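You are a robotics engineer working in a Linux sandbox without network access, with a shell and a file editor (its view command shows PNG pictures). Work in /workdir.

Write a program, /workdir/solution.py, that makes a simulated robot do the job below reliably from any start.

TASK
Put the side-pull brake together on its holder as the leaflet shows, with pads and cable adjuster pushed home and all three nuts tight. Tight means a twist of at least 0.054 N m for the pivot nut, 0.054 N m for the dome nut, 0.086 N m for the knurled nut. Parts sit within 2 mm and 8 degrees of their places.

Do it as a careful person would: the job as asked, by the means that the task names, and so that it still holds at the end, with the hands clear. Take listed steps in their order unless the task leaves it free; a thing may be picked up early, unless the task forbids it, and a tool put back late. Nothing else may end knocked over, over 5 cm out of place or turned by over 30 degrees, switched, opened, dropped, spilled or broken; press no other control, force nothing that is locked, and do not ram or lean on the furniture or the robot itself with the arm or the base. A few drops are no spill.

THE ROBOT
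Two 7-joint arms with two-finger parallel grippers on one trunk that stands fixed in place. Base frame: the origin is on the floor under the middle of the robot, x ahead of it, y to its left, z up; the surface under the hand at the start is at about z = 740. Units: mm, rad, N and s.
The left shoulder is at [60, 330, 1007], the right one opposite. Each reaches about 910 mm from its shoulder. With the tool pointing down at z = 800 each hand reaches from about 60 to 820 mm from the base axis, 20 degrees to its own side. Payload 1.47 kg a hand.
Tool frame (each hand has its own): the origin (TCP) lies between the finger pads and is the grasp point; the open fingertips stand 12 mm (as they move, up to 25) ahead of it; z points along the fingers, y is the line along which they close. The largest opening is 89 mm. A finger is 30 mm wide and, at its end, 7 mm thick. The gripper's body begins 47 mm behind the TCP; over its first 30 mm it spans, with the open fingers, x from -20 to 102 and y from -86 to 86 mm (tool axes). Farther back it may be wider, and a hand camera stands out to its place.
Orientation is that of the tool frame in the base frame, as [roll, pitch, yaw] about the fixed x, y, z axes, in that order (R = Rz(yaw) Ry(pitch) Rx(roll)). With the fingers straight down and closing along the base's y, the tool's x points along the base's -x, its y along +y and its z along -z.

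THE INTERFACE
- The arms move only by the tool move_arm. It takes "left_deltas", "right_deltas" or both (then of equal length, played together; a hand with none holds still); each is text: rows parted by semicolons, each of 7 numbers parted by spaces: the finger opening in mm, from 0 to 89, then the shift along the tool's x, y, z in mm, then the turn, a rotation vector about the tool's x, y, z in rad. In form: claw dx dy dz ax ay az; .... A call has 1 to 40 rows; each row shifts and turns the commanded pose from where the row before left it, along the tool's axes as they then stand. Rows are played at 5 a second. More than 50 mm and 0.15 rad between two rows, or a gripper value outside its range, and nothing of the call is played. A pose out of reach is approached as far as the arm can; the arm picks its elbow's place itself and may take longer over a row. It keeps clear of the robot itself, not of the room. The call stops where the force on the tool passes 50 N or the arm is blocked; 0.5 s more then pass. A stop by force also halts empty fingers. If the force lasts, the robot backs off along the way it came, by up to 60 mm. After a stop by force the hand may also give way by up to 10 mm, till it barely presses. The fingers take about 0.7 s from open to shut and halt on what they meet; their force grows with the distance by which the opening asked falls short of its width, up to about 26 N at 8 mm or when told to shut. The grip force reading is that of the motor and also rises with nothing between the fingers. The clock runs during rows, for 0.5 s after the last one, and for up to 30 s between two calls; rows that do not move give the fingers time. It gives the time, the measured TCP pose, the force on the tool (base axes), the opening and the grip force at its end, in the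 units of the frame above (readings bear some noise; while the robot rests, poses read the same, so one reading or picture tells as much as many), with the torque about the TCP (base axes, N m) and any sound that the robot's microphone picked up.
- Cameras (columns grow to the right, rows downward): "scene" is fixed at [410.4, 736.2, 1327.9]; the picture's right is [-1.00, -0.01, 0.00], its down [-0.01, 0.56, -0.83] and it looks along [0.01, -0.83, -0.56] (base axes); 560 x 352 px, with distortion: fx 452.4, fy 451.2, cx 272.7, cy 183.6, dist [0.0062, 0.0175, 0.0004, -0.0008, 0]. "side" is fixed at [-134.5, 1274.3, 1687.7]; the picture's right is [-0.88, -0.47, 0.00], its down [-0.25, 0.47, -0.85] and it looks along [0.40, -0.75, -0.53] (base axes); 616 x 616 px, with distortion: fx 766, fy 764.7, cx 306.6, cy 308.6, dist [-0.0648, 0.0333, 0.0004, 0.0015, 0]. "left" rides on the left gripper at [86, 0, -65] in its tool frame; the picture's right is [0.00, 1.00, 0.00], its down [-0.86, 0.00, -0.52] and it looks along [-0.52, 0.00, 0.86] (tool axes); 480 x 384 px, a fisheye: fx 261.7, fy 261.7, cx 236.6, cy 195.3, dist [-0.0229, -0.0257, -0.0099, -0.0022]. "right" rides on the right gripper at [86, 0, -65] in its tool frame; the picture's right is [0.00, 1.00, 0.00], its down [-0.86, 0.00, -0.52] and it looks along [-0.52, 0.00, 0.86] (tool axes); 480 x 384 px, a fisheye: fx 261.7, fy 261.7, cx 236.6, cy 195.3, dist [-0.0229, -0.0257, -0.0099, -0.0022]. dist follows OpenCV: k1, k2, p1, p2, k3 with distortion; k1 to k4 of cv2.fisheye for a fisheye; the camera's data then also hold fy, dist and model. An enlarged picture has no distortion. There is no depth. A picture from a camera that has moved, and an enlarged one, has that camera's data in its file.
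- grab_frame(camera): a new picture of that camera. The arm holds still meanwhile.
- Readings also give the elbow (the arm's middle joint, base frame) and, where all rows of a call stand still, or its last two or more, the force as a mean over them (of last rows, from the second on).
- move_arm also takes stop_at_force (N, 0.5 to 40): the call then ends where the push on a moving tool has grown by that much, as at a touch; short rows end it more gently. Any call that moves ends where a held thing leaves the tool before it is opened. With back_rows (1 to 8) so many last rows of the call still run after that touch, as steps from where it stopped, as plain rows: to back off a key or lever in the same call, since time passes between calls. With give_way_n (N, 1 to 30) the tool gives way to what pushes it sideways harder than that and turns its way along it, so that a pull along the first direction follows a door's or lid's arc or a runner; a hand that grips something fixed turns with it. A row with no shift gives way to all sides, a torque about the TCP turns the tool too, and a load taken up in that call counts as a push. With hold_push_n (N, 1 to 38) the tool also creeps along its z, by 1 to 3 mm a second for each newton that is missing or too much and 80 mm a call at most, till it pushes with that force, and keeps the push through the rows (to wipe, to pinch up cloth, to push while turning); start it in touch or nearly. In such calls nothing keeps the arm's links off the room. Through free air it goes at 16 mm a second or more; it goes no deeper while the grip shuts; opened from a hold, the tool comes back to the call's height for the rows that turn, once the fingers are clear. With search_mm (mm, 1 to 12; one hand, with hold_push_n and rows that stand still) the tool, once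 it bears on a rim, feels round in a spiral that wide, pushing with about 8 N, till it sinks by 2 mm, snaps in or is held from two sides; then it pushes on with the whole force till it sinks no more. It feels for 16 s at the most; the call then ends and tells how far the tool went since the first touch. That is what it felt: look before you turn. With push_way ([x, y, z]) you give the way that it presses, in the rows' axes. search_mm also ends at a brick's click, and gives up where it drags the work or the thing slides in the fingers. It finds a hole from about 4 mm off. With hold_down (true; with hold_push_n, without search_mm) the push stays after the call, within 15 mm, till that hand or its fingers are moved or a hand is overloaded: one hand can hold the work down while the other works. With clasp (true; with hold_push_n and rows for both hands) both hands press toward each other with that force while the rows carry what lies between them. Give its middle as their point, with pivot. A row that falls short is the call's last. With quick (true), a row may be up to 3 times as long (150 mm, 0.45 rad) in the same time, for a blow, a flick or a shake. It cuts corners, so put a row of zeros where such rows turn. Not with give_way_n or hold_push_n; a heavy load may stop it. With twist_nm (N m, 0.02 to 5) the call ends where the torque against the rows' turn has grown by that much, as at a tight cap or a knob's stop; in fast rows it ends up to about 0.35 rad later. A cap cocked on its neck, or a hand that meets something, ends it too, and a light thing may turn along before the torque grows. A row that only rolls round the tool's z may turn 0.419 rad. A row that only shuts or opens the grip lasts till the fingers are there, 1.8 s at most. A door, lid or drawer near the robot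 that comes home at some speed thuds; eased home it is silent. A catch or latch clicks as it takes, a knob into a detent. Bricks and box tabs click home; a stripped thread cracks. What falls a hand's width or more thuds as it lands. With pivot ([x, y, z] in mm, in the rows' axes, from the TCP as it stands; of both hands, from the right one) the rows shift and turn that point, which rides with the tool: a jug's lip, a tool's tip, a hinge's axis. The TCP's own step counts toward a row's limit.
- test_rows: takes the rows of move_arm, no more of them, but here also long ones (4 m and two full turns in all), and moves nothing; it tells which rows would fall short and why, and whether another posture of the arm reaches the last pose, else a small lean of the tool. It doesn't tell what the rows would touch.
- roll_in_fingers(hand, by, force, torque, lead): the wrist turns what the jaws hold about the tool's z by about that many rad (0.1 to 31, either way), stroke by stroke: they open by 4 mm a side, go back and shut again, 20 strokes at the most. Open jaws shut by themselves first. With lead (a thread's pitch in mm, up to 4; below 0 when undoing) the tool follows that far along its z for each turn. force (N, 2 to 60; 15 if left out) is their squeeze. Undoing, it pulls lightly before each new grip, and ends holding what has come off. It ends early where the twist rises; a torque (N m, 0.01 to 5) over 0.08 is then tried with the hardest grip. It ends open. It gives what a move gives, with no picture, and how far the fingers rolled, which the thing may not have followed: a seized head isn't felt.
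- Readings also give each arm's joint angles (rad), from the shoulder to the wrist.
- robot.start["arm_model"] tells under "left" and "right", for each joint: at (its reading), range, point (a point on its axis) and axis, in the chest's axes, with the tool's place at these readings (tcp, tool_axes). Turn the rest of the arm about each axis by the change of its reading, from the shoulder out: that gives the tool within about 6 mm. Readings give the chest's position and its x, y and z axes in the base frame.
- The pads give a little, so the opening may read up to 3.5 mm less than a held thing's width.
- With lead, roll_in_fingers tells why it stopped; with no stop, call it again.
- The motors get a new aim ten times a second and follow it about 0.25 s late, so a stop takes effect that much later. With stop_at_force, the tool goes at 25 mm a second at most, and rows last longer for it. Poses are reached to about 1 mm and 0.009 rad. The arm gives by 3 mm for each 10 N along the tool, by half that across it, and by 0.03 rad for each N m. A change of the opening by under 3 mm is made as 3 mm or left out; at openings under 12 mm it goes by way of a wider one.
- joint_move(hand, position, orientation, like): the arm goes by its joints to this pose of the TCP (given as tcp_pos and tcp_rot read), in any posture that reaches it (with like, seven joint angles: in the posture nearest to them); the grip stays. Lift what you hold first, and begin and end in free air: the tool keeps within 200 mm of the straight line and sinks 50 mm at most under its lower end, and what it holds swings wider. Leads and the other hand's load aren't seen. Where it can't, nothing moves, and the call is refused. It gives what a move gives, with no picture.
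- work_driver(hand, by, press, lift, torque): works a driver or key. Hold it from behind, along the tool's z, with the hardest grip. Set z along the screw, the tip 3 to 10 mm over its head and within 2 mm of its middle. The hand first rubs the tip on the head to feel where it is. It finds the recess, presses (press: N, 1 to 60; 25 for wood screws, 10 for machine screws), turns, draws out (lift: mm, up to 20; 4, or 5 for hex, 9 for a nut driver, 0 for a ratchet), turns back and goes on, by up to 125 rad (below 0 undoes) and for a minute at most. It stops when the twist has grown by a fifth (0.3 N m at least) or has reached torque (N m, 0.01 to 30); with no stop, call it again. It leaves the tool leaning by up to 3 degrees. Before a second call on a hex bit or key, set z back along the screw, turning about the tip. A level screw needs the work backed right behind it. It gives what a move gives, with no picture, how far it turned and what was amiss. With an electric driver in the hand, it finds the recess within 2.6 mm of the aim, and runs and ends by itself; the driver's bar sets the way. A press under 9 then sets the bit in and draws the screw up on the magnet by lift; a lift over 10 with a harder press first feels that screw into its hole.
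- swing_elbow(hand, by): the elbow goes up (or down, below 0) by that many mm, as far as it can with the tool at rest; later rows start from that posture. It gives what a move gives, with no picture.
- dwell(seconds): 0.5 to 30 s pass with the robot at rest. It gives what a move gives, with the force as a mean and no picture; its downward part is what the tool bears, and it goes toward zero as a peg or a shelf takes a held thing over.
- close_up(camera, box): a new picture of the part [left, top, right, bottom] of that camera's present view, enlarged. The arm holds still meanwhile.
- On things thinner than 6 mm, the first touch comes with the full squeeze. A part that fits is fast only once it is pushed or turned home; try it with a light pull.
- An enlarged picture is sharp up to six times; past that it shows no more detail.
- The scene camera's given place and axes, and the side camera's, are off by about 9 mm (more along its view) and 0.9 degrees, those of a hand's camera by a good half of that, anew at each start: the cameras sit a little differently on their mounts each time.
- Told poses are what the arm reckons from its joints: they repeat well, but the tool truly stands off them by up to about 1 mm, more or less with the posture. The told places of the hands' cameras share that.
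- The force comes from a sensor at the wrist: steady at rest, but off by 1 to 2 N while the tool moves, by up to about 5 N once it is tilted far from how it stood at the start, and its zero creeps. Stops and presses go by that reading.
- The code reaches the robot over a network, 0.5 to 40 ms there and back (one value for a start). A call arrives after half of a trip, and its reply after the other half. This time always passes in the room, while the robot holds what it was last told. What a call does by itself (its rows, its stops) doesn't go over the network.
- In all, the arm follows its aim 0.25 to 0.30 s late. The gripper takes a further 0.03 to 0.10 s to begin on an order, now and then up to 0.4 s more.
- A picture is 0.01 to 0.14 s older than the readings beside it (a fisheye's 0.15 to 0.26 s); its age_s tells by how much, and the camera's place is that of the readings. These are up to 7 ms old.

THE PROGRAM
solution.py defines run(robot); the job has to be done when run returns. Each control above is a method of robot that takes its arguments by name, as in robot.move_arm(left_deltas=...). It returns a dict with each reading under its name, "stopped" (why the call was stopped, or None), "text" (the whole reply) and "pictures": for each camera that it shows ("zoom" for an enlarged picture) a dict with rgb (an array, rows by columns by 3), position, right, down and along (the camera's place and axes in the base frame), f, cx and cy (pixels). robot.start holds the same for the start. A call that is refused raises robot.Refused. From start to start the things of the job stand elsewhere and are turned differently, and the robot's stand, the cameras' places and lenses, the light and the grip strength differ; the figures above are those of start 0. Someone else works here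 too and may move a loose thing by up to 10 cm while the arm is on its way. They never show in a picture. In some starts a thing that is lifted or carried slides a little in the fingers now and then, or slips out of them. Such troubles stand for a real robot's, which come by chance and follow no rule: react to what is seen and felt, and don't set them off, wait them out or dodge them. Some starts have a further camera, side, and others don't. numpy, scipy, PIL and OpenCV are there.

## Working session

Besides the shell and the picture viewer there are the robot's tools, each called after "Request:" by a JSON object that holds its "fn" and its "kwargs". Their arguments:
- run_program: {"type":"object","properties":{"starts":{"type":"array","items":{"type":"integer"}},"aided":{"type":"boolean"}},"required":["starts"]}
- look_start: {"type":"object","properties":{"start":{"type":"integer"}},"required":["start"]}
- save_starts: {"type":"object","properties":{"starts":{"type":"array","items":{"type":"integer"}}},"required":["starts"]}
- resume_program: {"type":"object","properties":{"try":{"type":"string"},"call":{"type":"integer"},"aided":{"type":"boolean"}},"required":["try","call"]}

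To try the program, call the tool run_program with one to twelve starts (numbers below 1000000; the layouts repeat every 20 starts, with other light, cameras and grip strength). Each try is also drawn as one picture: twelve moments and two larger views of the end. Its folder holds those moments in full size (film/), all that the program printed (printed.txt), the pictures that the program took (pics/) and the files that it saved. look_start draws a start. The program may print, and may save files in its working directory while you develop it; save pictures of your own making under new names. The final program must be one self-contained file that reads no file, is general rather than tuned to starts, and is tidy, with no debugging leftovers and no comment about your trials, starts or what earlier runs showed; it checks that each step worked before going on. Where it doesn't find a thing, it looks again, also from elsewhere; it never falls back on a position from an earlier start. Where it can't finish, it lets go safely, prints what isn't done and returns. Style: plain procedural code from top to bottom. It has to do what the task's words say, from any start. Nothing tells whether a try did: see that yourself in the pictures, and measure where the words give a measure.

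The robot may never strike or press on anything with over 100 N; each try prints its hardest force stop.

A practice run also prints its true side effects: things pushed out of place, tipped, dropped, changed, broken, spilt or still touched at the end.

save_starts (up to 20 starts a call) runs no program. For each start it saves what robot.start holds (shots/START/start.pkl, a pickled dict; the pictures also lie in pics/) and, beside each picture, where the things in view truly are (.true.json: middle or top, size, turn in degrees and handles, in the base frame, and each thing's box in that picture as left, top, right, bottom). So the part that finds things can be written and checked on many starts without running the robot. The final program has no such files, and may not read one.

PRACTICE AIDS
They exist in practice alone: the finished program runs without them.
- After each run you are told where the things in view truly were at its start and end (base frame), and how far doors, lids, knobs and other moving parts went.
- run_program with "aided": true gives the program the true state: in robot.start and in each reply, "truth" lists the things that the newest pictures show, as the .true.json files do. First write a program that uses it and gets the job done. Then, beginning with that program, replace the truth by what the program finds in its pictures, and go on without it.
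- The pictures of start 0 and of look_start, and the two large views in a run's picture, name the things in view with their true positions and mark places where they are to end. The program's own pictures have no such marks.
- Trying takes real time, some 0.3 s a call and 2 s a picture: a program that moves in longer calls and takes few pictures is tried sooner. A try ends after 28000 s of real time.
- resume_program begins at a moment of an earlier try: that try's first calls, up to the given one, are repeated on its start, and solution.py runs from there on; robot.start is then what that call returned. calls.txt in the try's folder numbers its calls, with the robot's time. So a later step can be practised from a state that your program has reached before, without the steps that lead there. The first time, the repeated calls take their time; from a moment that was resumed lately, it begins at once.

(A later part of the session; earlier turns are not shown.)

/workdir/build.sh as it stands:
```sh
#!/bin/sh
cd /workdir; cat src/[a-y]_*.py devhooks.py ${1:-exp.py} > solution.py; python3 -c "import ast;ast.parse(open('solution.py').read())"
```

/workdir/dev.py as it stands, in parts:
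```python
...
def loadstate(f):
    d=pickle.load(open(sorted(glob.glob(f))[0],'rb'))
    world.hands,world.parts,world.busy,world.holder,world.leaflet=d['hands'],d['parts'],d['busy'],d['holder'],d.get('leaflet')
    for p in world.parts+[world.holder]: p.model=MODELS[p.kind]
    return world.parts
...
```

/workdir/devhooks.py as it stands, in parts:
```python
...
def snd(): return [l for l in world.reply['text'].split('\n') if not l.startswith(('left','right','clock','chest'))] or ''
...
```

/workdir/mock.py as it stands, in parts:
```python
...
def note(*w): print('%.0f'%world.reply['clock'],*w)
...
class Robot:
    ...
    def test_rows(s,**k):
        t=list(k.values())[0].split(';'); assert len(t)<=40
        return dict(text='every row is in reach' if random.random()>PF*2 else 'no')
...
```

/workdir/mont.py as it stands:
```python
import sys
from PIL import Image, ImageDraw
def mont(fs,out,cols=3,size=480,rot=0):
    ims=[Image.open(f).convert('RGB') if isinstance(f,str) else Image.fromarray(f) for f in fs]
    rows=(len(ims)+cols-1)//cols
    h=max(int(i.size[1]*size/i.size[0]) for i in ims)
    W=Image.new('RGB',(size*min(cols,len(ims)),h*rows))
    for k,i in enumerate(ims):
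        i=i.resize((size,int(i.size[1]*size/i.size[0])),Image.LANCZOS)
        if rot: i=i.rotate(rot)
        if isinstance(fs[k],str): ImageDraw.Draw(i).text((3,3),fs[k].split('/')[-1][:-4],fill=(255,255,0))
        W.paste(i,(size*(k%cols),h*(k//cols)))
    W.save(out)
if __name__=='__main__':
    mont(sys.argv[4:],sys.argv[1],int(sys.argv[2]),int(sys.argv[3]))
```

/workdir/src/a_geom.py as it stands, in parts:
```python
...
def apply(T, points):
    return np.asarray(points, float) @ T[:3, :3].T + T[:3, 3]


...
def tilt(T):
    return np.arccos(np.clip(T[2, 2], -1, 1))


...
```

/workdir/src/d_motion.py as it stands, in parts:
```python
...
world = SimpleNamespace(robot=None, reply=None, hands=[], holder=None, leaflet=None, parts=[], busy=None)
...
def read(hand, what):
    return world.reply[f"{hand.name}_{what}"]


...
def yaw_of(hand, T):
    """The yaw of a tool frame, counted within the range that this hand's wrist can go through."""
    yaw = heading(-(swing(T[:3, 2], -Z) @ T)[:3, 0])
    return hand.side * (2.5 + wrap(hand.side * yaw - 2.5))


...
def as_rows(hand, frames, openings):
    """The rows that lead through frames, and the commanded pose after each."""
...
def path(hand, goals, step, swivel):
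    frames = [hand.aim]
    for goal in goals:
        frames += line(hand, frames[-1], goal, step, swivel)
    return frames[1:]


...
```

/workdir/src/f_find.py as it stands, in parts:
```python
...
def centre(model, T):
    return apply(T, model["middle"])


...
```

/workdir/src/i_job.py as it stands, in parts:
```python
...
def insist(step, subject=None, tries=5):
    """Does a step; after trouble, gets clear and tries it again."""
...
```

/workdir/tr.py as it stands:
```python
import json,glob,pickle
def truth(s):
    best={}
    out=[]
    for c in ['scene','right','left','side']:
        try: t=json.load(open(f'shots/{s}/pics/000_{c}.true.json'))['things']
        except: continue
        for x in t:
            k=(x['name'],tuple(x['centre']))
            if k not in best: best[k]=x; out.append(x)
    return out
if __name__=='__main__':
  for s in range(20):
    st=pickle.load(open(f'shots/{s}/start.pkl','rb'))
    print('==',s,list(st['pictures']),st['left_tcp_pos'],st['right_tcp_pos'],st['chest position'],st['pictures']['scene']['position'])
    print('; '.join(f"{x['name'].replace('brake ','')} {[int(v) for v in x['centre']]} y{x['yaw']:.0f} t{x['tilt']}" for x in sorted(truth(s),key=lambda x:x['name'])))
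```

Request:
{"fn": "run_program", "kwargs": {"starts": [50,51,52,53,54,55,56,57,58,59]}}

```text
start 50: the program ran to its end; ended at 47 s after 60 calls; force stops 0; side effects: none; picture: runs/030_start50/film.png
truly, at the start (base frame, mm): pivot spacer middle [550.0, 269.0, 744.0], turned 166.0 degrees; return spring middle [485.0, 170.0, 760.0], turned -90.0 degrees; brass washer middle [420.0, 245.0, 758.0], turned -90.0 degrees; red brake arm middle [481.0, -145.0, 759.0], turned -172.0 degrees; nylon washer middle [420.0, 200.0, 758.0], turned -90.0 degrees; silver brake arm middle [279.0, -192.0, 751.0], turned -58.0 degrees; brass washer middle [420.0, 155.0, 758.0], turned -90.0 degrees; brake pad middle [446.0, -52.0, 770.0], turned 81.0 degrees; brake pad middle [503.0, -12.0, 770.0], turned 176.0 degrees; cable adjuster middle [292.0, 245.0, 755.0], turned -90.0 degrees; cable washer middle [360.0, 155.0, 758.0], turned -90.0 degrees; pivot nut middle [360.0, 245.0, 759.0], turned -90.0 degrees; dome nut middle [360.0, 200.0, 762.0], turned -90.0 degrees; knurled nut middle [521.0, 62.0, 753.0], turned 4.0 degrees; brake holder middle [421.0, 36.0, 779.0], turned -90.0 degrees; brake leaflet middle [664.0, 29.0, 873.0], turned -88.0 degrees
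truly, at the end (base frame, mm): pivot spacer middle [550.0, 269.0, 744.0], turned 166.0 degrees; return spring middle [485.0, 170.0, 760.0], turned -90.0 degrees; brass washer middle [420.0, 245.0, 758.0], turned -90.0 degrees; red brake arm middle [481.0, -145.0, 759.0], turned -172.0 degrees; nylon washer middle [420.0, 200.0, 758.0], turned -90.0 degrees; silver brake arm middle [279.0, -192.0, 751.0], turned -58.0 degrees; brass washer middle [420.0, 155.0, 758.0], turned -90.0 degrees; brake pad middle [446.0, -52.0, 770.0], turned 81.0 degrees; brake pad middle [503.0, -12.0, 770.0], turned 176.0 degrees; cable adjuster middle [292.0, 245.0, 755.0], turned -90.0 degrees; cable washer middle [360.0, 155.0, 758.0], turned -90.0 degrees; pivot nut middle [360.0, 245.0, 759.0], turned -90.0 degrees; dome nut middle [360.0, 200.0, 762.0], turned -90.0 degrees; knurled nut middle [521.0, 62.0, 753.0], turned 4.0 degrees
Not finished: the holder could not be seen from all round. Not fitted: pivot spacer, return spring, first brass washer, red arm, nylon washer, silver arm, second brass washer, pivot nut, dome nut, red arm's pad, silver arm's pad, cable adjuster, cable washer, knurled nut

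start 51: the program ran to its end; ended at 169 s after 131 calls; force stops 0; side effects: none; picture: runs/030_start51/film.png
truly, at the start (base frame, mm): pivot spacer middle [518.0, 236.0, 749.0], turned 2.0 degrees; return spring middle [535.0, 120.0, 760.0], turned -90.0 degrees; brass washer middle [470.0, 195.0, 758.0], turned -90.0 degrees; red brake arm middle [542.0, -170.0, 760.0], turned -58.0 degrees; nylon washer middle [470.0, 150.0, 758.0], turned -90.0 degrees; silver brake arm middle [366.0, -259.0, 751.0], turned -7.0 degrees; brass washer middle [470.0, 105.0, 758.0], turned -90.0 degrees; brake pad middle [283.0, 160.0, 745.0], turned -73.0 degrees; brake pad middle [361.0, 117.0, 770.0], turned 68.0 degrees; cable adjuster middle [342.0, 195.0, 755.0], turned -90.0 degrees; cable washer middle [410.0, 105.0, 758.0], turned -90.0 degrees; pivot nut middle [410.0, 195.0, 759.0], turned -90.0 degrees; dome nut middle [410.0, 150.0, 762.0], turned -90.0 degrees; knurled nut middle [369.0, -35.0, 753.0], turned 162.0 degrees; brake holder middle [471.0, -14.0, 779.0], turned -90.0 degrees; brake board middle [445.0, -20.0, 758.0], turned -90.0 degrees
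truly, at the end (base frame, mm): pivot spacer middle [518.0, 236.0, 749.0], turned 2.0 degrees; return spring middle [535.0, 120.0, 760.0], turned -90.0 degrees; brass washer middle [470.0, 195.0, 758.0], turned -90.0 degrees; red brake arm middle [542.0, -170.0, 760.0], turned -58.0 degrees; nylon washer middle [470.0, 150.0, 758.0], turned -90.0 degrees; silver brake arm middle [366.0, -259.0, 751.0], turned -7.0 degrees; brass washer middle [470.0, 105.0, 758.0], turned -90.0 degrees; brake pad middle [283.0, 160.0, 745.0], turned -73.0 degrees; brake pad middle [361.0, 117.0, 770.0], turned 68.0 degrees; cable adjuster middle [342.0, 195.0, 755.0], turned -90.0 degrees; cable washer middle [410.0, 105.0, 758.0], turned -90.0 degrees; pivot nut middle [410.0, 195.0, 759.0], turned -90.0 degrees; dome nut middle [410.0, 150.0, 762.0], turned -90.0 degrees; knurled nut middle [369.0, -35.0, 753.0], turned 162.0 degrees

start 52: the program ran to its end; ended at 136 s after 105 calls; force stops 0; side effects: none; picture: runs/030_start52/film.png
truly, at the start (base frame, mm): pivot spacer middle [643.0, 3.0, 749.0], turned -90.0 degrees; return spring middle [585.0, 120.0, 760.0], turned -90.0 degrees; brass washer middle [520.0, 195.0, 758.0], turned -90.0 degrees; red brake arm middle [574.0, -192.0, 766.0], turned -90.0 degrees; nylon washer middle [520.0, 150.0, 758.0], turned -90.0 degrees; silver brake arm middle [402.0, -258.0, 750.0], turned 45.0 degrees; brass washer middle [520.0, 105.0, 758.0], turned -90.0 degrees; brake pad middle [399.0, 242.0, 761.0], turned -147.0 degrees; brake pad middle [603.0, -17.0, 770.0], turned 86.0 degrees; cable adjuster middle [392.0, 195.0, 755.0], turned -90.0 degrees; cable washer middle [460.0, 105.0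, 758.0], turned -90.0 degrees; pivot nut middle [460.0, 195.0, 759.0], turned -90.0 degrees; dome nut middle [460.0, 150.0, 762.0], turned -90.0 degrees; knurled nut middle [426.0, -53.0, 753.0], turned 94.0 degrees; brake holder middle [521.0, -14.0, 779.0], turned -90.0 degrees; brake board middle [495.0, -20.0, 758.0], turned -90.0 degrees
truly, at the end (base frame, mm): pivot spacer middle [643.0, 3.0, 749.0], turned -90.0 degrees; return spring middle [585.0, 120.0, 760.0], turned -90.0 degrees; brass washer middle [520.0, 195.0, 758.0], turned -90.0 degrees; red brake arm middle [574.0, -192.0, 766.0], turned -90.0 degrees; nylon washer middle [520.0, 150.0, 758.0], turned -90.0 degrees; silver brake arm middle [402.0, -258.0, 750.0], turned 45.0 degrees; brass washer middle [520.0, 105.0, 758.0], turned -90.0 degrees; brake pad middle [399.0, 242.0, 761.0], turned -147.0 degrees; brake pad middle [603.0, -17.0, 770.0], turned 86.0 degrees; cable adjuster middle [392.0, 195.0, 755.0], turned -90.0 degrees; cable washer middle [460.0, 105.0, 758.0], turned -90.0 degrees; pivot nut middle [460.0, 195.0, 759.0], turned -90.0 degrees; dome nut middle [460.0, 150.0, 762.0], turned -90.0 degrees; knurled nut middle [426.0, -53.0, 753.0], turned 94.0 degrees

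start 53: the program ran to its end; ended at 135 s after 112 calls; force stops 0; side effects: none; picture: runs/030_start53/film.png
truly, at the start (base frame, mm): pivot spacer middle [673.0, 272.0, 744.0], turned -110.0 degrees; return spring middle [535.0, 170.0, 760.0], turned -90.0 degrees; brass washer middle [470.0, 245.0, 758.0], turned -90.0 degrees; red brake arm middle [529.0, -208.0, 759.0], turned 30.0 degrees; nylon washer middle [470.0, 200.0, 758.0], turned -90.0 degrees; silver brake arm middle [449.0, -99.0, 756.0], turned -92.0 degrees; brass washer middle [470.0, 155.0, 758.0], turned -90.0 degrees; brake pad middle [280.0, 208.0, 761.0], turned -143.0 degrees; brake pad middle [434.0, 126.0, 770.0], turned 124.0 degrees; cable adjuster middle [342.0, 245.0, 755.0], turned -90.0 degrees; cable washer middle [410.0, 155.0, 758.0], turned -90.0 degrees; pivot nut middle [410.0, 245.0, 759.0], turned -90.0 degrees; dome nut middle [410.0, 200.0, 762.0], turned -90.0 degrees; knurled nut middle [560.0, 65.0, 753.0], turned -108.0 degrees; brake holder middle [471.0, 36.0, 779.0], turned -90.0 degrees; brake board middle [445.0, 30.0, 758.0], turned -90.0 degrees
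truly, at the end (base frame, mm): pivot spacer middle [673.0, 272.0, 744.0], turned -110.0 degrees; return spring middle [535.0, 170.0, 760.0], turned -90.0 degrees; brass washer middle [470.0, 245.0, 758.0], turned -90.0 degrees; red brake arm middle [529.0, -208.0, 759.0], turned 30.0 degrees; nylon washer middle [470.0, 200.0, 758.0], turned -90.0 degrees; silver brake arm middle [449.0, -99.0, 756.0], turned -92.0 degrees; brass washer middle [470.0, 155.0, 758.0], turned -90.0 degrees; brake pad middle [280.0, 208.0, 761.0], turned -143.0 degrees; brake pad middle [434.0, 126.0, 770.0], turned 124.0 degrees; cable adjuster middle [342.0, 245.0, 755.0], turned -90.0 degrees; cable washer middle [410.0, 155.0, 758.0], turned -90.0 degrees; pivot nut middle [410.0, 245.0, 759.0], turned -90.0 degrees; dome nut middle [410.0, 200.0, 762.0], turned -90.0 degrees; knurled nut middle [560.0, 65.0, 753.0], turned -108.0 degrees

start 54: the program ran to its end; ended at 42 s after 53 calls; force stops 0; side effects: none; picture: runs/030_start54/film.png
truly, at the start (base frame, mm): pivot spacer middle [559.0, 244.0, 744.0], turned 121.0 degrees; return spring middle [535.0, 120.0, 760.0], turned -90.0 degrees; brass washer middle [470.0, 195.0, 758.0], turned -90.0 degrees; red brake arm middle [546.0, -181.0, 759.0], turned 114.0 degrees; nylon washer middle [470.0, 150.0, 758.0], turned -90.0 degrees; silver brake arm middle [418.0, -177.0, 756.0], turned 144.0 degrees; brass washer middle [470.0, 105.0, 758.0], turned -90.0 degrees; brake pad middle [501.0, 212.0, 770.0], turned 39.0 degrees; brake pad middle [374.0, -1.0, 770.0], turned -161.0 degrees; cable adjuster middle [342.0, 195.0, 755.0], turned -90.0 degrees; cable washer middle [410.0, 105.0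, 758.0], turned -90.0 degrees; pivot nut middle [410.0, 195.0, 759.0], turned -90.0 degrees; dome nut middle [410.0, 150.0, 762.0], turned -90.0 degrees; knurled nut middle [560.0, -61.0, 753.0], turned 51.0 degrees; brake holder middle [471.0, -14.0, 779.0], turned -90.0 degrees; brake board middle [445.0, -20.0, 758.0], turned -90.0 degrees
truly, at the end (base frame, mm): pivot spacer middle [559.0, 244.0, 744.0], turned 121.0 degrees; return spring middle [535.0, 120.0, 760.0], turned -90.0 degrees; brass washer middle [470.0, 195.0, 758.0], turned -90.0 degrees; red brake arm middle [546.0, -181.0, 759.0], turned 114.0 degrees; nylon washer middle [470.0, 150.0, 758.0], turned -90.0 degrees; silver brake arm middle [418.0, -177.0, 756.0], turned 144.0 degrees; brass washer middle [470.0, 105.0, 758.0], turned -90.0 degrees; brake pad middle [501.0, 212.0, 770.0], turned 39.0 degrees; brake pad middle [374.0, -1.0, 770.0], turned -161.0 degrees; cable adjuster middle [342.0, 195.0, 755.0], turned -90.0 degrees; cable washer middle [410.0, 105.0, 758.0], turned -90.0 degrees; pivot nut middle [410.0, 195.0, 759.0], turned -90.0 degrees; dome nut middle [410.0, 150.0, 762.0], turned -90.0 degrees; knurled nut middle [560.0, -61.0, 753.0], turned 51.0 degrees
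Not finished: the holder could not be seen from all round. Not fitted: pivot spacer, return spring, first brass washer, red arm, nylon washer, silver arm, second brass washer, pivot nut, dome nut, red arm's pad, silver arm's pad, cable adjuster, cable washer, knurled nut

start 55: the program ran to its end; ended at 132 s after 106 calls; force stops 0; side effects: none; picture: runs/030_start55/film.png
truly, at the start (base frame, mm): pivot spacer middle [592.0, 173.0, 749.0], turned 87.0 degrees; return spring middle [535.0, 170.0, 760.0], turned -90.0 degrees; brass washer middle [470.0, 245.0, 758.0], turned -90.0 degrees; red brake arm middle [532.0, -195.0, 760.0], turned 3.0 degrees; nylon washer middle [470.0, 200.0, 758.0], turned -90.0 degrees; silver brake arm middle [273.0, -85.0, 747.0], turned 165.0 degrees; brass washer middle [470.0, 155.0, 758.0], turned -90.0 degrees; brake pad middle [287.0, 30.0, 761.0], turned 80.0 degrees; brake pad middle [393.0, 125.0, 770.0], turned 5.0 degrees; cable adjuster middle [342.0, 245.0, 755.0], turned -90.0 degrees; cable washer middle [410.0, 155.0, 758.0], turned -90.0 degrees; pivot nut middle [410.0, 245.0, 759.0], turned -90.0 degrees; dome nut middle [410.0, 200.0, 762.0], turned -90.0 degrees; knurled nut middle [369.0, 12.0, 753.0], turned -23.0 degrees; brake holder middle [471.0, 36.0, 779.0], turned -90.0 degrees; brake board middle [445.0, 30.0, 758.0], turned -90.0 degrees
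truly, at the end (base frame, mm): pivot spacer middle [592.0, 173.0, 749.0], turned 87.0 degrees; return spring middle [535.0, 170.0, 760.0], turned -90.0 degrees; brass washer middle [470.0, 245.0, 758.0], turned -90.0 degrees; red brake arm middle [532.0, -195.0, 760.0], turned 3.0 degrees; nylon washer middle [470.0, 200.0, 758.0], turned -90.0 degrees; silver brake arm middle [273.0, -85.0, 747.0], turned 165.0 degrees; brass washer middle [470.0, 155.0, 758.0], turned -90.0 degrees; brake pad middle [287.0, 30.0, 761.0], turned 80.0 degrees; brake pad middle [393.0, 125.0, 770.0], turned 5.0 degrees; cable adjuster middle [342.0, 245.0, 755.0], turned -90.0 degrees; cable washer middle [410.0, 155.0, 758.0], turned -90.0 degrees; pivot nut middle [410.0, 245.0, 759.0], turned -90.0 degrees; dome nut middle [410.0, 200.0, 762.0], turned -90.0 degrees; knurled nut middle [369.0, 12.0, 753.0], turned -23.0 degrees

start 56: the program ran to its end; ended at 148 s after 111 calls; force stops 0; side effects: none; picture: runs/030_start56/film.png
truly, at the start (base frame, mm): pivot spacer middle [547.0, -206.0, 753.0], turned 2.0 degrees; return spring middle [535.0, 20.0, 760.0], turned -90.0 degrees; brass washer middle [470.0, 95.0, 758.0], turned -90.0 degrees; red brake arm middle [538.0, -335.0, 758.0], turned 77.0 degrees; nylon washer middle [470.0, 50.0, 758.0], turned -90.0 degrees; silver brake arm middle [328.0, -105.0, 751.0], turned -63.0 degrees; brass washer middle [470.0, 5.0, 758.0], turned -90.0 degrees; brake pad middle [389.0, 144.0, 761.0], turned 170.0 degrees; brake pad middle [345.0, -25.0, 770.0], turned -90.0 degrees; cable adjuster middle [342.0, 95.0, 755.0], turned -90.0 degrees; cable washer middle [410.0, 5.0, 758.0], turned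 -90.0 degrees; pivot nut middle [410.0, 95.0, 759.0], turned -90.0 degrees; dome nut middle [410.0, 50.0, 762.0], turned -90.0 degrees; knurled nut middle [572.0, -108.0, 753.0], turned -126.0 degrees; brake holder middle [471.0, -114.0, 779.0], turned -90.0 degrees; brake board middle [445.0, -120.0, 758.0], turned -90.0 degrees
truly, at the end (base frame, mm): pivot spacer middle [547.0, -206.0, 753.0], turned 2.0 degrees; return spring middle [535.0, 20.0, 760.0], turned -90.0 degrees; brass washer middle [470.0, 95.0, 758.0], turned -90.0 degrees; red brake arm middle [538.0, -335.0, 758.0], turned 77.0 degrees; nylon washer middle [470.0, 50.0, 758.0], turned -90.0 degrees; silver brake arm middle [328.0, -105.0, 751.0], turned -63.0 degrees; brass washer middle [470.0, 5.0, 758.0], turned -90.0 degrees; brake pad middle [389.0, 144.0, 761.0], turned 170.0 degrees; brake pad middle [345.0, -25.0, 770.0], turned -90.0 degrees; cable adjuster middle [342.0, 95.0, 755.0], turned -90.0 degrees; cable washer middle [410.0, 5.0, 758.0], turned -90.0 degrees; pivot nut middle [410.0, 95.0, 759.0], turned -90.0 degrees; dome nut middle [410.0, 50.0, 762.0], turned -90.0 degrees; knurled nut middle [572.0, -108.0, 753.0], turned -126.0 degrees; brake board middle [445.0, -120.0, 758.0], turned -90.0 degrees

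start 57: the program ran to its end; ended at 44 s after 58 calls; force stops 0; side effects: none; picture: runs/030_start57/film.png
truly, at the start (base frame, mm): pivot spacer middle [541.0, 249.0, 749.0], turned -118.0 degrees; return spring middle [485.0, 170.0, 760.0], turned -90.0 degrees; brass washer middle [420.0, 245.0, 758.0], turned -90.0 degrees; red brake arm middle [484.0, -153.0, 761.0], turned 83.0 degrees; nylon washer middle [420.0, 200.0, 758.0], turned -90.0 degrees; silver brake arm middle [297.0, -139.0, 756.0], turned -79.0 degrees; brass washer middle [420.0, 155.0, 758.0], turned -90.0 degrees; brake pad middle [262.0, 125.0, 770.0], turned 176.0 degrees; brake pad middle [296.0, -8.0, 770.0], turned -133.0 degrees; cable adjuster middle [292.0, 245.0, 755.0], turned -90.0 degrees; cable washer middle [360.0, 155.0, 758.0], turned -90.0 degrees; pivot nut middle [360.0, 245.0, 759.0], turned -90.0 degrees; dome nut middle [360.0, 200.0, 762.0], turned -90.0 degrees; knurled nut middle [305.0, 36.0, 753.0], turned 26.0 degrees; brake holder middle [421.0, 36.0, 779.0], turned -90.0 degrees; brake board middle [395.0, 30.0, 758.0], turned -90.0 degrees
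truly, at the end (base frame, mm): pivot spacer middle [541.0, 249.0, 749.0], turned -118.0 degrees; return spring middle [485.0, 170.0, 760.0], turned -90.0 degrees; brass washer middle [420.0, 245.0, 758.0], turned -90.0 degrees; red brake arm middle [484.0, -153.0, 761.0], turned 83.0 degrees; nylon washer middle [420.0, 200.0, 758.0], turned -90.0 degrees; silver brake arm middle [297.0, -139.0, 756.0], turned -79.0 degrees; brass washer middle [420.0, 155.0, 758.0], turned -90.0 degrees; brake pad middle [262.0, 125.0, 770.0], turned 176.0 degrees; brake pad middle [296.0, -8.0, 770.0], turned -133.0 degrees; cable adjuster middle [292.0, 245.0, 755.0], turned -90.0 degrees; cable washer middle [360.0, 155.0, 758.0], turned -90.0 degrees; pivot nut middle [360.0, 245.0, 759.0], turned -90.0 degrees; dome nut middle [360.0, 200.0, 762.0], turned -90.0 degrees; knurled nut middle [305.0, 36.0, 753.0], turned 26.0 degrees
Not finished: the holder could not be seen from all round. Not fitted: pivot spacer, return spring, first brass washer, red arm, nylon washer, silver arm, second brass washer, pivot nut, dome nut, red arm's pad, silver arm's pad, cable adjuster, cable washer, knurled nut

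start 58: the program ran to its end; ended at 146 s after 114 calls; force stops 0; side effects: none; picture: runs/030_start58/film.png
truly, at the start (base frame, mm): pivot spacer middle [528.0, 242.0, 753.0], turned -15.0 degrees; return spring middle [535.0, 170.0, 760.0], turned -90.0 degrees; brass washer middle [470.0, 245.0, 758.0], turned -90.0 degrees; red brake arm middle [533.0, -112.0, 759.0], turned 13.0 degrees; nylon washer middle [470.0, 200.0, 758.0], turned -90.0 degrees; silver brake arm middle [311.0, -160.0, 751.0], turned -150.0 degrees; brass washer middle [470.0, 155.0, 758.0], turned -90.0 degrees; brake pad middle [316.0, 142.0, 770.0], turned -157.0 degrees; brake pad middle [345.0, 125.0, 770.0], turned -90.0 degrees; cable adjuster middle [342.0, 245.0, 755.0], turned -90.0 degrees; cable washer middle [410.0, 155.0, 758.0], turned -90.0 degrees; pivot nut middle [410.0, 245.0, 759.0], turned -90.0 degrees; dome nut middle [410.0, 200.0, 762.0], turned -90.0 degrees; knurled nut middle [369.0, 33.0, 753.0], turned -157.0 degrees; brake holder middle [471.0, 36.0, 779.0], turned -90.0 degrees; brake board middle [445.0, 30.0, 758.0], turned -90.0 degrees
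truly, at the end (base frame, mm): pivot spacer middle [528.0, 242.0, 753.0], turned -15.0 degrees; return spring middle [535.0, 170.0, 760.0], turned -90.0 degrees; brass washer middle [470.0, 245.0, 758.0], turned -90.0 degrees; red brake arm middle [533.0, -112.0, 759.0], turned 13.0 degrees; nylon washer middle [470.0, 200.0, 758.0], turned -90.0 degrees; silver brake arm middle [311.0, -160.0, 751.0], turned -150.0 degrees; brass washer middle [470.0, 155.0, 758.0], turned -90.0 degrees; brake pad middle [316.0, 142.0, 770.0], turned -157.0 degrees; brake pad middle [345.0, 125.0, 770.0], turned -90.0 degrees; cable adjuster middle [342.0, 245.0, 755.0], turned -90.0 degrees; cable washer middle [410.0, 155.0, 758.0], turned -90.0 degrees; pivot nut middle [410.0, 245.0, 759.0], turned -90.0 degrees; dome nut middle [410.0, 200.0, 762.0], turned -90.0 degrees; knurled nut middle [369.0, 33.0, 753.0], turned -157.0 degrees

start 59: the program ran to its end; ended at 190 s after 148 calls; force stops 0; side effects: none; picture: runs/030_start59/film.png
truly, at the start (base frame, mm): pivot spacer middle [655.0, 69.0, 744.0], turned 157.0 degrees; return spring middle [585.0, 20.0, 760.0], turned -90.0 degrees; brass washer middle [520.0, 95.0, 758.0], turned -90.0 degrees; red brake arm middle [599.0, -273.0, 759.0], turned 113.0 degrees; nylon washer middle [520.0, 50.0, 758.0], turned -90.0 degrees; silver brake arm middle [442.0, -244.0, 756.0], turned -78.0 degrees; brass washer middle [520.0, 5.0, 758.0], turned -90.0 degrees; brake pad middle [386.0, -90.0, 770.0], turned 127.0 degrees; brake pad middle [620.0, -57.0, 770.0], turned -40.0 degrees; cable adjuster middle [392.0, 95.0, 755.0], turned -90.0 degrees; cable washer middle [460.0, 5.0,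 758.0], turned -90.0 degrees; pivot nut middle [460.0, 95.0, 759.0], turned -90.0 degrees; dome nut middle [460.0, 50.0, 762.0], turned -90.0 degrees; knurled nut middle [421.0, -144.0, 753.0], turned -73.0 degrees; brake holder middle [521.0, -114.0, 779.0], turned -90.0 degrees; brake board middle [495.0, -120.0, 758.0], turned -90.0 degrees
truly, at the end (base frame, mm): pivot spacer middle [655.0, 69.0, 744.0], turned 157.0 degrees; return spring middle [585.0, 20.0, 760.0], turned -90.0 degrees; brass washer middle [520.0, 95.0, 758.0], turned -90.0 degrees; red brake arm middle [599.0, -273.0, 759.0], turned 113.0 degrees; nylon washer middle [520.0, 50.0, 758.0], turned -90.0 degrees; silver brake arm middle [442.0, -244.0, 756.0], turned -78.0 degrees; brass washer middle [520.0, 5.0, 758.0], turned -90.0 degrees; brake pad middle [386.0, -90.0, 770.0], turned 127.0 degrees; brake pad middle [620.0, -57.0, 770.0], turned -40.0 degrees; cable adjuster middle [392.0, 95.0, 755.0], turned -90.0 degrees; cable washer middle [460.0, 5.0, 758.0], turned -90.0 degrees; pivot nut middle [460.0, 95.0, 759.0], turned -90.0 degrees; dome nut middle [460.0, 50.0, 762.0], turned -90.0 degrees; knurled nut middle [421.0, -144.0, 753.0], turned -73.0 degrees
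```

```bash
cd /workdir; cat runs/030_start54/log.txt | cut -c1-200; cat runs/030_start54/calls.txt | awk '{printf "%s:%s ",$2,$4}'; echo; cat > t18.py <<'EOF'
exec(open('dev.py').read())
from tr import truth
import re
N={'spacer':'pivot spacer','red':'red brake arm','silver':'silver brake arm','pad':'brake pad','knurled':'knurled nut'}
for d in sorted(glob.glob(sys.argv[1] if len(sys.argv)>1 else 'runs/029*')+glob.glob(sys.argv[2] if len(sys.argv)>2 else 'runs/030*')):
    s=int(d.split('start')[1]); L=open(d+'/log.txt').read()
    cal=re.findall(r'calibrated (\w+) (\d) .*\] ([\d.]+) \[',L)
    if not glob.glob(d+'/state_00*'): print(s,'FAILED',cal); continue
    P=loadstate(d+'/state_00*'); T=truth(s%20); out=[]
    for p in P:
        if p.kind in N:
            if p.pose is None: out.append(p.kind+' MISSING'); continue
            c=apply(world.hands[0].site,centre(p.model,p.pose))
            t=min((t for t in T if t['name']==N[p.kind]),key=lambda t:np.linalg.norm(c-t['centre']))
            out.append(f"{p.kind} {np.linalg.norm(c-t['centre']):.1f} t{np.degrees(tilt(p.pose)):.0f}/{t['tilt']:.0f}")
    print(s,[c[1:] for c in cal],'leaf',world.leaflet is not None,'tr',L.count('TROUBLE'),'|',' | '.join(out))
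EOF
python3 t18.py
```

```text
12 calibrated right 4 [ 1.2  1.  -7.5 -6.3 -0.  -0.3 -1.2  1.   8.7  0.8 -0.2  0.1 -0. ] 0.69 [484.24 -19.48 749.72]
36 TROUBLE the holder could not be seen from all round
38 TROUBLE the holder could not be seen from all round
39 TROUBLE the holder could not be seen from all round
42 REAL 72 cpu 2
2.5:move_arm 3.9:move_arm 3.9:close_up 3.9:close_up 4.0:test_rows 5.8:move_arm 5.8:close_up 5.8:close_up 5.8:test_rows 9.0:move_arm 9.0:close_up 9.0:close_up 9.0:test_rows 12.2:move_arm 12.2:close_up 12.2:close_up 12.7:close_up 12.7:test_rows 13.9:move_arm 19.2:move_arm 19.2:close_up 19.2:test_rows 20.4:move_arm 22.5:move_arm 22.5:close_up 22.6:test_rows 23.7:move_arm 27.1:move_arm 27.1:close_up 27.1:test_rows 28.2:move_arm 30.2:move_arm 30.2:close_up 33.3:move_arm 36.4:move_arm 36.5:close_up 36.5:close_up 36.6:test_rows 36.7:test_rows 36.7:test_rows 37.8:move_arm 37.8:close_up 37.8:close_up 38.0:test_rows 38.0:test_rows 38.0:test_rows 39.2:move_arm 39.2:close_up 39.2:close_up 39.3:test_rows 39.4:test_rows 39.4:test_rows 42.5:move_arm 
40 [('4', '0.67'), ('4', '0.66')] leaf True tr 0 | spacer 0.9 t0/0 | red 0.4 t7/8 | silver 0.8 t1/1 | pad 2.0 t0/0 | pad 3.2 t0/0 | knurled 2.1 t0/0
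41 [('4', '0.68'), ('4', '0.7')] leaf True tr 0 | spacer 1.0 t0/0 | red 0.8 t16/16 | silver 0.8 t23/23 | pad 0.8 t0/0 | pad 1.6 t0/0 | knurled 0.8 t0/0
42 [('4', '0.7'), ('4', '0.62')] leaf True tr 0 | spacer 2.0 t0/0 | red 1.8 t16/16 | silver 1.9 t14/14 | pad 1.9 t0/0 | pad 2.1 t0/0 | knurled 1.7 t0/0
43 [('4', '0.69'), ('4', '0.71')] leaf True tr 0 | spacer MISSING | red 1.3 t0/0 | silver 2.3 t23/23 | pad 2.0 t0/0 | pad 2.8 t0/0 | knurled 2.1 t0/0
44 [('4', '0.6'), ('4', '0.65')] leaf True tr 0 | spacer 1.7 t0/0 | red 1.6 t1/0 | silver 1.5 t31/30 | pad 1.5 t0/0 | pad 1.4 t0/0 | knurled 1.6 t0/0
45 [('4', '0.66'), ('4', '0.7')] leaf True tr 0 | spacer 1.7 t52/52 | red 1.1 t16/16 | silver 1.1 t28/28 | pad 1.9 t0/0 | pad 1.1 t0/0 | knurled 1.1 t0/0
46 [('4', '0.65'), ('4', '0.69')] leaf True tr 0 | spacer 2.0 t0/0 | red 1.3 t16/16 | silver 0.9 t22/23 | pad 1.8 t0/0 | pad 1.5 t0/0 | knurled 1.6 t0/0
47 [('4', '0.68'), ('4', '0.69')] leaf True tr 0 | spacer 1.4 t90/90 | red 1.3 t7/7 | silver 2.3 t31/30 | pad 2.1 t90/90 | pad 1.5 t0/0 | knurled 1.7 t0/0
48 [('4', '0.62'), ('4', '0.66')] leaf True tr 0 | spacer 1.6 t0/0 | red 2.4 t28/29 | silver 1.6 t23/23 | pad 1.5 t0/0 | pad 1.8 t0/0 | knurled 1.8 t0/0
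49 [('4', '0.65'), ('4', '0.68')] leaf True tr 0 | spacer 1.5 t0/0 | red 2.1 t0/0 | silver 1.5 t23/23 | pad 2.0 t0/0 | pad 1.9 t0/0 | knurled 2.1 t0/0
50 FAILED [('right', '4', '0.68')]
51 [('4', '0.62'), ('4', '0.71')] leaf True tr 1 | spacer 1.9 t90/90 | red 1.1 t17/17 | silver 1.1 t14/14 | pad 1.7 t90/90 | pad 2.1 t0/0 | knurled 2.0 t0/0
52 [('4', '0.7'), ('4', '0.69')] leaf True tr 0 | spacer 2.3 t90/90 | red 1.6 t1/0 | silver 2.0 t14/14 | pad 1.7 t0/0 | pad 2.0 t0/0 | knurled 1.8 t0/0
53 [('4', '0.67'), ('4', '0.73')] leaf True tr 0 | spacer 1.5 t0/0 | red 1.1 t15/16 | silver 1.0 t22/23 | pad 1.2 t0/0 | pad 1.8 t0/0 | knurled 1.2 t0/0
54 FAILED [('right', '4', '0.69')]
55 [('4', '0.68'), ('4', '0.7')] leaf True tr 0 | spacer 1.1 t88/90 | red 1.3 t13/13 | silver 1.8 t23/23 | pad 1.7 t0/0 | pad 1.0 t0/0 | knurled 1.0 t0/0
56 [('4', '0.7'), ('4', '0.7')] leaf True tr 0 | spacer 1.5 t0/0 | red 0.8 t15/15 | silver 0.8 t14/14 | pad 1.0 t0/0 | pad 1.5 t0/0 | knurled 1.3 t0/0
57 FAILED [('right', '4', '0.63')]
58 [('4', '0.65'), ('4', '0.61')] leaf True tr 0 | spacer 1.5 t0/0 | red 1.7 t16/16 | silver 1.3 t16/16 | pad 1.3 t0/0 | pad 1.4 t0/0 | knurled 1.5 t0/0
59 [('4', '0.68'), ('4', '0.25'), ('4', '0.68')] leaf True tr 1 | spacer MISSING | red 2.1 t16/16 | silver 2.0 t23/23 | pad 1.7 t0/0 | pad 1.8 t0/0 | knurled 2.1 t0/0
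```

```bash
cd /workdir && cat > exp.py <<'EOF'
def reachable(hand, goals):
    frames = path(hand, goals, 400, 0.8) or [hand.aim]
    rows, _ = as_rows(hand, frames, [hand.opening] * len(frames))
    try:
        reply = world.robot.test_rows(**{f"{hand.name}_deltas": ";".join(rows)})
    except world.robot.Refused as e:
        note('refused',e); return False
    ok="every row is in reach" in reply["text"]
    if not ok: note('NOT',hand.name,hand.aim[:3,3],goals[-1][:3,3],round(yaw_of(hand,goals[-1]),2),read(hand,'joint angles') if f'{hand.name}_joint angles' in world.reply else list(world.reply),reply['text'][:600])
    return ok
def assemble():
    for hand in world.hands:
        insist(calibrate, hand, 1)
        insist(survey, hand)
EOF
./build.sh exp.py; grep -n "calibrated\|TROUBLE" runs/030_start51/log.txt runs/030_start59/log.txt | cut -c1-200
```

```text
runs/030_start51/log.txt:1:13 calibrated right 4 [-2.   0.2 10.4  3.4 -3.7 -1.8  4.3 -3.4 -9.4  0.6  0.5 -0.1 -0. ] 0.62 [485.51 -19.05 750.5 ]
runs/030_start51/log.txt:2:45 TROUBLE the holder was not found
runs/030_start51/log.txt:3:59 calibrated left 4 [  1.3   4.9 -13.4   1.1   2.3  -2.1  -2.6   2.5  14.2   3.2  -0.    0.2  -0. ] 0.71 [485.9  -18.56 749.52]
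runs/030_start59/log.txt:1:13 calibrated right 4 [ 2.2 -2.6 -4.2  5.4  6.3 -6.8 -5.9  5.   0.9  9.9  0.4 -0.1 -0. ] 0.68 [ 534.86 -118.5   749.49]
runs/030_start59/log.txt:2:40 calibrated left 4 [  4.3 -18.3  29.1  -3.9 -14.8   9.7  -2.5  -1.5 -31.7 -17.    0.    0.2  -0. ] 0.25 [ 535.72 -120.47  711.41]
runs/030_start59/log.txt:3:40 TROUBLE the camera could not be calibrated
runs/030_start59/log.txt:4:54 calibrated left 4 [  2.9   0.6  -3.3  -6.  -10.6   7.4  -1.6  -1.3   5.9 -13.1  -0.7  -0.3   0. ] 0.68 [ 536.06 -120.18  748.81]
```

Request:
{"fn": "run_program", "kwargs": {"starts": [54]}}

```text
start 54: the program ran to its end; ended at 36 s after 37 calls; force stops 0; side effects: none; picture: runs/031_start54/film.png
truly, at the start (base frame, mm): pivot spacer middle [559.0, 244.0, 744.0], turned 121.0 degrees; return spring middle [535.0, 120.0, 760.0], turned -90.0 degrees; brass washer middle [470.0, 195.0, 758.0], turned -90.0 degrees; red brake arm middle [546.0, -181.0, 759.0], turned 114.0 degrees; nylon washer middle [470.0, 150.0, 758.0], turned -90.0 degrees; silver brake arm middle [418.0, -177.0, 756.0], turned 144.0 degrees; brass washer middle [470.0, 105.0, 758.0], turned -90.0 degrees; brake pad middle [501.0, 212.0, 770.0], turned 39.0 degrees; brake pad middle [374.0, -1.0, 770.0], turned -161.0 degrees; cable adjuster middle [342.0, 195.0, 755.0], turned -90.0 degrees; cable washer middle [410.0, 105.0, 758.0], turned -90.0 degrees; pivot nut middle [410.0, 195.0, 759.0], turned -90.0 degrees; dome nut middle [410.0, 150.0, 762.0], turned -90.0 degrees; knurled nut middle [560.0, -61.0, 753.0], turned 51.0 degrees; brake holder middle [471.0, -14.0, 779.0], turned -90.0 degrees; brake board middle [445.0, -20.0, 758.0], turned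 -90.0 degrees
truly, at the end (base frame, mm): pivot spacer middle [559.0, 244.0, 744.0], turned 121.0 degrees; return spring middle [535.0, 120.0, 760.0], turned -90.0 degrees; brass washer middle [470.0, 195.0, 758.0], turned -90.0 degrees; red brake arm middle [546.0, -181.0, 759.0], turned 114.0 degrees; nylon washer middle [470.0, 150.0, 758.0], turned -90.0 degrees; silver brake arm middle [418.0, -177.0, 756.0], turned 144.0 degrees; brass washer middle [470.0, 105.0, 758.0], turned -90.0 degrees; brake pad middle [501.0, 212.0, 770.0], turned 39.0 degrees; brake pad middle [374.0, -1.0, 770.0], turned -161.0 degrees; cable adjuster middle [342.0, 195.0, 755.0], turned -90.0 degrees; cable washer middle [410.0, 105.0, 758.0], turned -90.0 degrees; pivot nut middle [410.0, 195.0, 759.0], turned -90.0 degrees; dome nut middle [410.0, 150.0, 762.0], turned -90.0 degrees; knurled nut middle [560.0, -61.0, 753.0], turned 51.0 degrees
Not finished: the holder could not be seen from all round. Not fitted: pivot spacer, return spring, first brass washer, red arm, nylon washer, silver arm, second brass washer, pivot nut, dome nut, red arm's pad, silver arm's pad, cable adjuster, cable washer, knurled nut
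```

```bash
cd /workdir && cut -c1-900 runs/031_start54/log.txt
```

```text
12 calibrated right 4 [ 1.3  1.  -7.5 -6.  -0.6 -0.2 -1.3  0.9  8.7  0.8 -0.2  0.  -0. ] 0.68 [484.11 -19.51 749.61]
32 NOT left [ 400.45   60.13 1020.25] [498.69 -18.65 908.79] 0.0 [-1.216, -1.274, 1.052, 1.936, 1.079, 1.92, 2.967] left hand would fall short: row 1 (row 1: joint 7 at its end (1 is at the shoulder); short by 15.0 mm and 0.0 rad; another posture of the arm reaches the last pose)
32 NOT left [ 400.45   60.13 1020.25] [474.74  -8.75 956.57] 1.5 [-1.216, -1.274, 1.052, 1.936, 1.079, 1.92, 2.967] left hand would fall short: row 1, 2 (row 1: joint 7 at its end (1 is at the shoulder); short by 42.0 mm and 0.524 rad; another posture of the arm reaches the last pose)
32 NOT left [ 400.45   60.13 1020.25] [449.63 -15.18 908.79] 3.0 [-1.216, -1.274, 1.052, 1.936, 1.079, 1.92, 2.967] left hand would fall short: row 1, 2, 3, 4 (row 1: joint 7 at its end (1 is at the shoulder); short by 23.0 mm and 0.506 rad; another posture of the arm reaches the last pose)
32 TROUBLE the holder could not be seen from all round
36 REAL 69 cpu 2
```

```bash
cd /workdir && python3 - <<'EOF'
import pickle,numpy as np
np.set_printoptions(precision=2,suppress=True,linewidth=200)
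for s in range(20):
    st=pickle.load(open(f'shots/{s}/start.pkl','rb'))
    print(s,np.array(st['left_tcp_pos']).round(),np.array(st['left_tcp_rot']),np.array(st['left_joint angles']),'|',np.array(st['right_tcp_pos']).round(),np.array(st['right_tcp_rot']),np.array(st['right_joint angles']))
print([ (j['range']) for j in st['arm_model']['left']['joints']] if 'joints' in st['arm_model']['left'] else st['arm_model']['left'])
print(st['arm_model']['right'])
EOF
```

```text
0 [ 378.  268. 1100.] [ 3.14  0.   -3.14] [ 0.91 -0.61 -0.49  2.13 -0.28  1.57 -2.64] | [ 446. -121.  996.] [ 3.14  0.   -3.14] [ 0.73 -0.12 -0.22  2.09 -0.03  1.17 -2.62]
1 [447. 122. 990.] [-3.14  0.   -3.14] [ 0.46 -0.11  0.03  2.1   0.    1.16 -2.65] | [ 424. -186. 1079.] [-3.14  0.   -3.14] [ 1.44 -0.49 -0.82  2.01 -0.35  1.49 -2.44]
2 [ 399.  236. 1047.] [3.14 0.   3.14] [ 0.63 -0.46 -0.29  2.23 -0.13  1.35 -2.74] | [ 445. -127. 1050.] [ 3.14 -0.    3.14] [ 0.82 -0.16 -0.31  1.97 -0.05  1.33 -2.62]
3 [ 416.  201. 1056.] [-3.14 -0.   -3.14] [ 0.67 -0.35 -0.27  2.12 -0.09  1.36 -2.71] | [ 413. -208. 1032.] [3.14 0.   3.14] [ 1.38 -0.58 -0.83  2.19 -0.43  1.39 -2.42]
4 [ 400.  234. 1100.] [-3.14  0.   -3.14] [ 1.05 -0.53 -0.57  2.06 -0.27  1.54 -2.58] | [ 448. -115. 1036.] [-3.14  0.    3.14] [ 0.65 -0.12 -0.13  1.97 -0.02  1.29 -2.62]
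5 [ 375.  272. 1100.] [ 3.14 -0.    3.14] [ 0.92 -0.63 -0.5   2.14 -0.29  1.58 -2.64] | [ 443. -135. 1013.] [-3.14  0.   -3.14] [ 0.94 -0.18 -0.43  2.08 -0.08  1.22 -2.6 ]
6 [ 453.  284. 1039.] [ 3.14 -0.    3.14] [ 0.95 -0.38 -0.7   2.11 -0.25  1.33 -2.8 ] | [ 380.  -93. 1066.] [-3.14  0.    3.14] [ 0.79 -0.28 -0.13  2.04 -0.04  1.38 -2.47]
7 [ 427.  178. 1020.] [ 3.14  0.   -3.14] [ 0.68 -0.28 -0.26  2.17 -0.07  1.24 -2.68] | [ 376. -112. 1084.] [-3.14  0.   -3.14] [ 0.83 -0.33 -0.19  2.03 -0.06  1.43 -2.48]
8 [ 424.  186. 1017.] [-3.14  0.   -3.14] [ 1.39 -0.47 -0.85  2.18 -0.36  1.31 -2.44] | [ 422. -189. 1064.] [3.14 0.   3.14] [ 1.34 -0.47 -0.78  2.06 -0.32  1.43 -2.47]
9 [ 411.  212. 1062.] [ 3.14 -0.    3.14] [ 1.15 -0.48 -0.65  2.12 -0.29  1.43 -2.54] | [ 418. -199. 1086.] [-3.14  0.   -3.14] [ 1.41 -0.53 -0.8   2.02 -0.37  1.52 -2.44]
10 [ 430.  292. 1037.] [-3.14  0.    3.14] [ 0.84 -0.46 -0.61  2.19 -0.26  1.34 -2.8 ] | [ 463.   -8. 1013.] [-3.14  0.   -3.14] [ 0.49  0.13  0.2   1.75 -0.03  1.26 -2.45]
11 [ 466.  247. 1012.] [-3.14  0.    3.14] [ 0.63 -0.23 -0.4   2.13 -0.09  1.22 -2.86] | [ 451. -106. 1023.] [3.14 0.   3.14] [ 0.53 -0.09 -0.01  1.98  0.    1.25 -2.62]
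12 [ 361.  152. 1094.] [ 3.14  0.   -3.14] [ 1.07 -0.48 -0.4   2.09 -0.18  1.5  -2.42] | [ 438. -150. 1028.] [ 3.14  0.   -3.14] [ 1.45 -0.34 -0.88  2.07 -0.27  1.3  -2.47]
13 [ 416.  311. 1056.] [-3.14  0.   -3.14] [ 1.12 -0.67 -0.78  2.17 -0.45  1.49 -2.64] | [ 390.  -29. 1054.] [-3.14 -0.   -3.14] [ 0.68 -0.11  0.06  1.91  0.01  1.34 -2.41]
14 [ 370.  278. 1074.] [-3.14 -0.   -3.14] [ 0.57 -0.59 -0.29  2.24 -0.16  1.47 -2.8 ] | [ 445. -124.  997.] [-3.14 -0.   -3.14] [ 0.73 -0.13 -0.23  2.09 -0.03  1.18 -2.62]
15 [ 389.  250. 1068.] [ 3.14  0.   -3.14] [ 1.43 -0.81 -0.79  2.17 -0.54  1.61 -2.34] | [ 450. -109. 1039.] [-3.14  0.   -3.14] [ 0.52 -0.1  -0.01  1.95 -0.    1.3  -2.62]
16 [ 388.   55. 1053.] [-3.14  0.    3.14] [ 0.63 -0.18  0.06  1.98  0.01  1.33 -2.45] | [ 384. -258. 1082.] [-3.14  0.   -3.14] [ 1.3  -0.76 -0.71  2.15 -0.47  1.61 -2.43]
17 [ 417.  334. 1041.] [ 3.14  0.   -3.14] [ 1.27 -0.82 -0.89  2.19 -0.61  1.55 -2.56] | [ 532.  -18. 1033.] [ 3.14  0.   -3.14] [ 0.19  0.34  0.49  1.46 -0.16  1.38 -2.46]
18 [ 380.  264. 1098.] [-3.14  0.   -3.14] [ 1.27 -0.75 -0.69  2.11 -0.45  1.64 -2.45] | [ 461.  -44. 1044.] [3.14 0.   3.14] [ 0.48  0.04  0.15  1.77 -0.01  1.33 -2.52]
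19 [ 431.  169. 1002.] [-3.14  0.   -3.14] [ 0.68 -0.25 -0.25  2.19 -0.07  1.19 -2.68] | [ 361. -152. 1098.] [-3.14  0.   -3.14] [ 1.   -0.47 -0.35  2.08 -0.16  1.5  -2.45]
{'at': [0.6812, -0.24696, -0.24766, 2.19056, -0.06458, 1.19084, -2.67594], 'range': [[-3.05433, 3.05433], [-2.02458, 2.05949], [-3.05433, 3.05433], [-0.05236, 3.15905], [-3.05433, 3.05433], [-1.65806, 3.10669], [-3.05433, 3.05433]], 'point': [[60.0, 330.0, 0.0], [60.0, 330.0, 0.0], [4.4, 375.1, 284.1], [50.8, 354.0, 296.6], [363.1, 203.1, 241.6], [363.1, 203.1, 241.6], [431.1, 169.0, 144.6]], 'axis': [[0.0, 0.0, -1.0], [0.6297, 0.7768, 0.0], [0.1899, -0.1539, -0.9697], [0.4259, 0.9028, -0.0599], [-0.8304, 0.4163, 0.3703], [0.4481, 0.894, -0.0001], [-0.0005, 0.0003, 1.0]], 'slides': [False, False, False, False, False, False, False], 'tcp': [431.1, 168.9, -5.2], 'tool_axes': [[-1.0, -0.001, -0.0005], [-0.001, 1.0, -0.0003], [0.0005, -0.0003, -1.0]]}
{'at': [1.00444, -0.46705, -0.355, 2.08008, -0.15743, 1.50378, -2.44678], 'range': [[-3.05433, 3.05433], [-2.02458, 2.05949], [-3.05433, 3.05433], [-0.05236, 3.15905], [-3.05433, 3.05433], [-1.65806, 3.10669], [-3.05433, 3.05433]], 'point': [[60.0, -330.0, 0.0], [60.0, -330.0, 0.0], [-10.8, -441.3, 261.6], [28.2, -414.0, 283.8], [302.3, -201.1, 337.3], [302.3, -201.1, 337.3], [360.6, -152.4, 240.3]], 'axis': [[0.0, 0.0, 1.0], [-0.8439, 0.5365, 0.0], [-0.2415, -0.3799, 0.8929], [-0.6248, 0.765, 0.1565], [0.766, 0.6393, -0.0668], [-0.6408, 0.7677, 0.0], [0.0001, 0.0001, -1.0]], 'slides': [False, False, False, False, False, False, False], 'tcp': [360.7, -152.4, 90.5], 'tool_axes': [[-1.0, -0.0007, -0.0001], [-0.0007, 1.0, 0.0001], [0.0001, 0.0001, -1.0]]}
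```

```bash
cd /workdir && cat > exp.py <<'EOF'
_play=play
def play(hand,frames,*a,**k):
    for i in range(0,len(frames),3) if hand.name=='left' and 0 else ():
        pass
    r=_play(hand,frames,*a,**k)
    note('play',hand.name,len(frames),hand.aim[:3,3].round(),round(yaw_of(hand,hand.aim),2),'L',read(world.hands[1],'joint angles'),read(world.hands[1],'elbow'),snd())
    return r
def assemble():
    for hand in world.hands:
        insist(calibrate, hand, 1)
EOF
./build.sh exp.py
```

```text
(no output)
```

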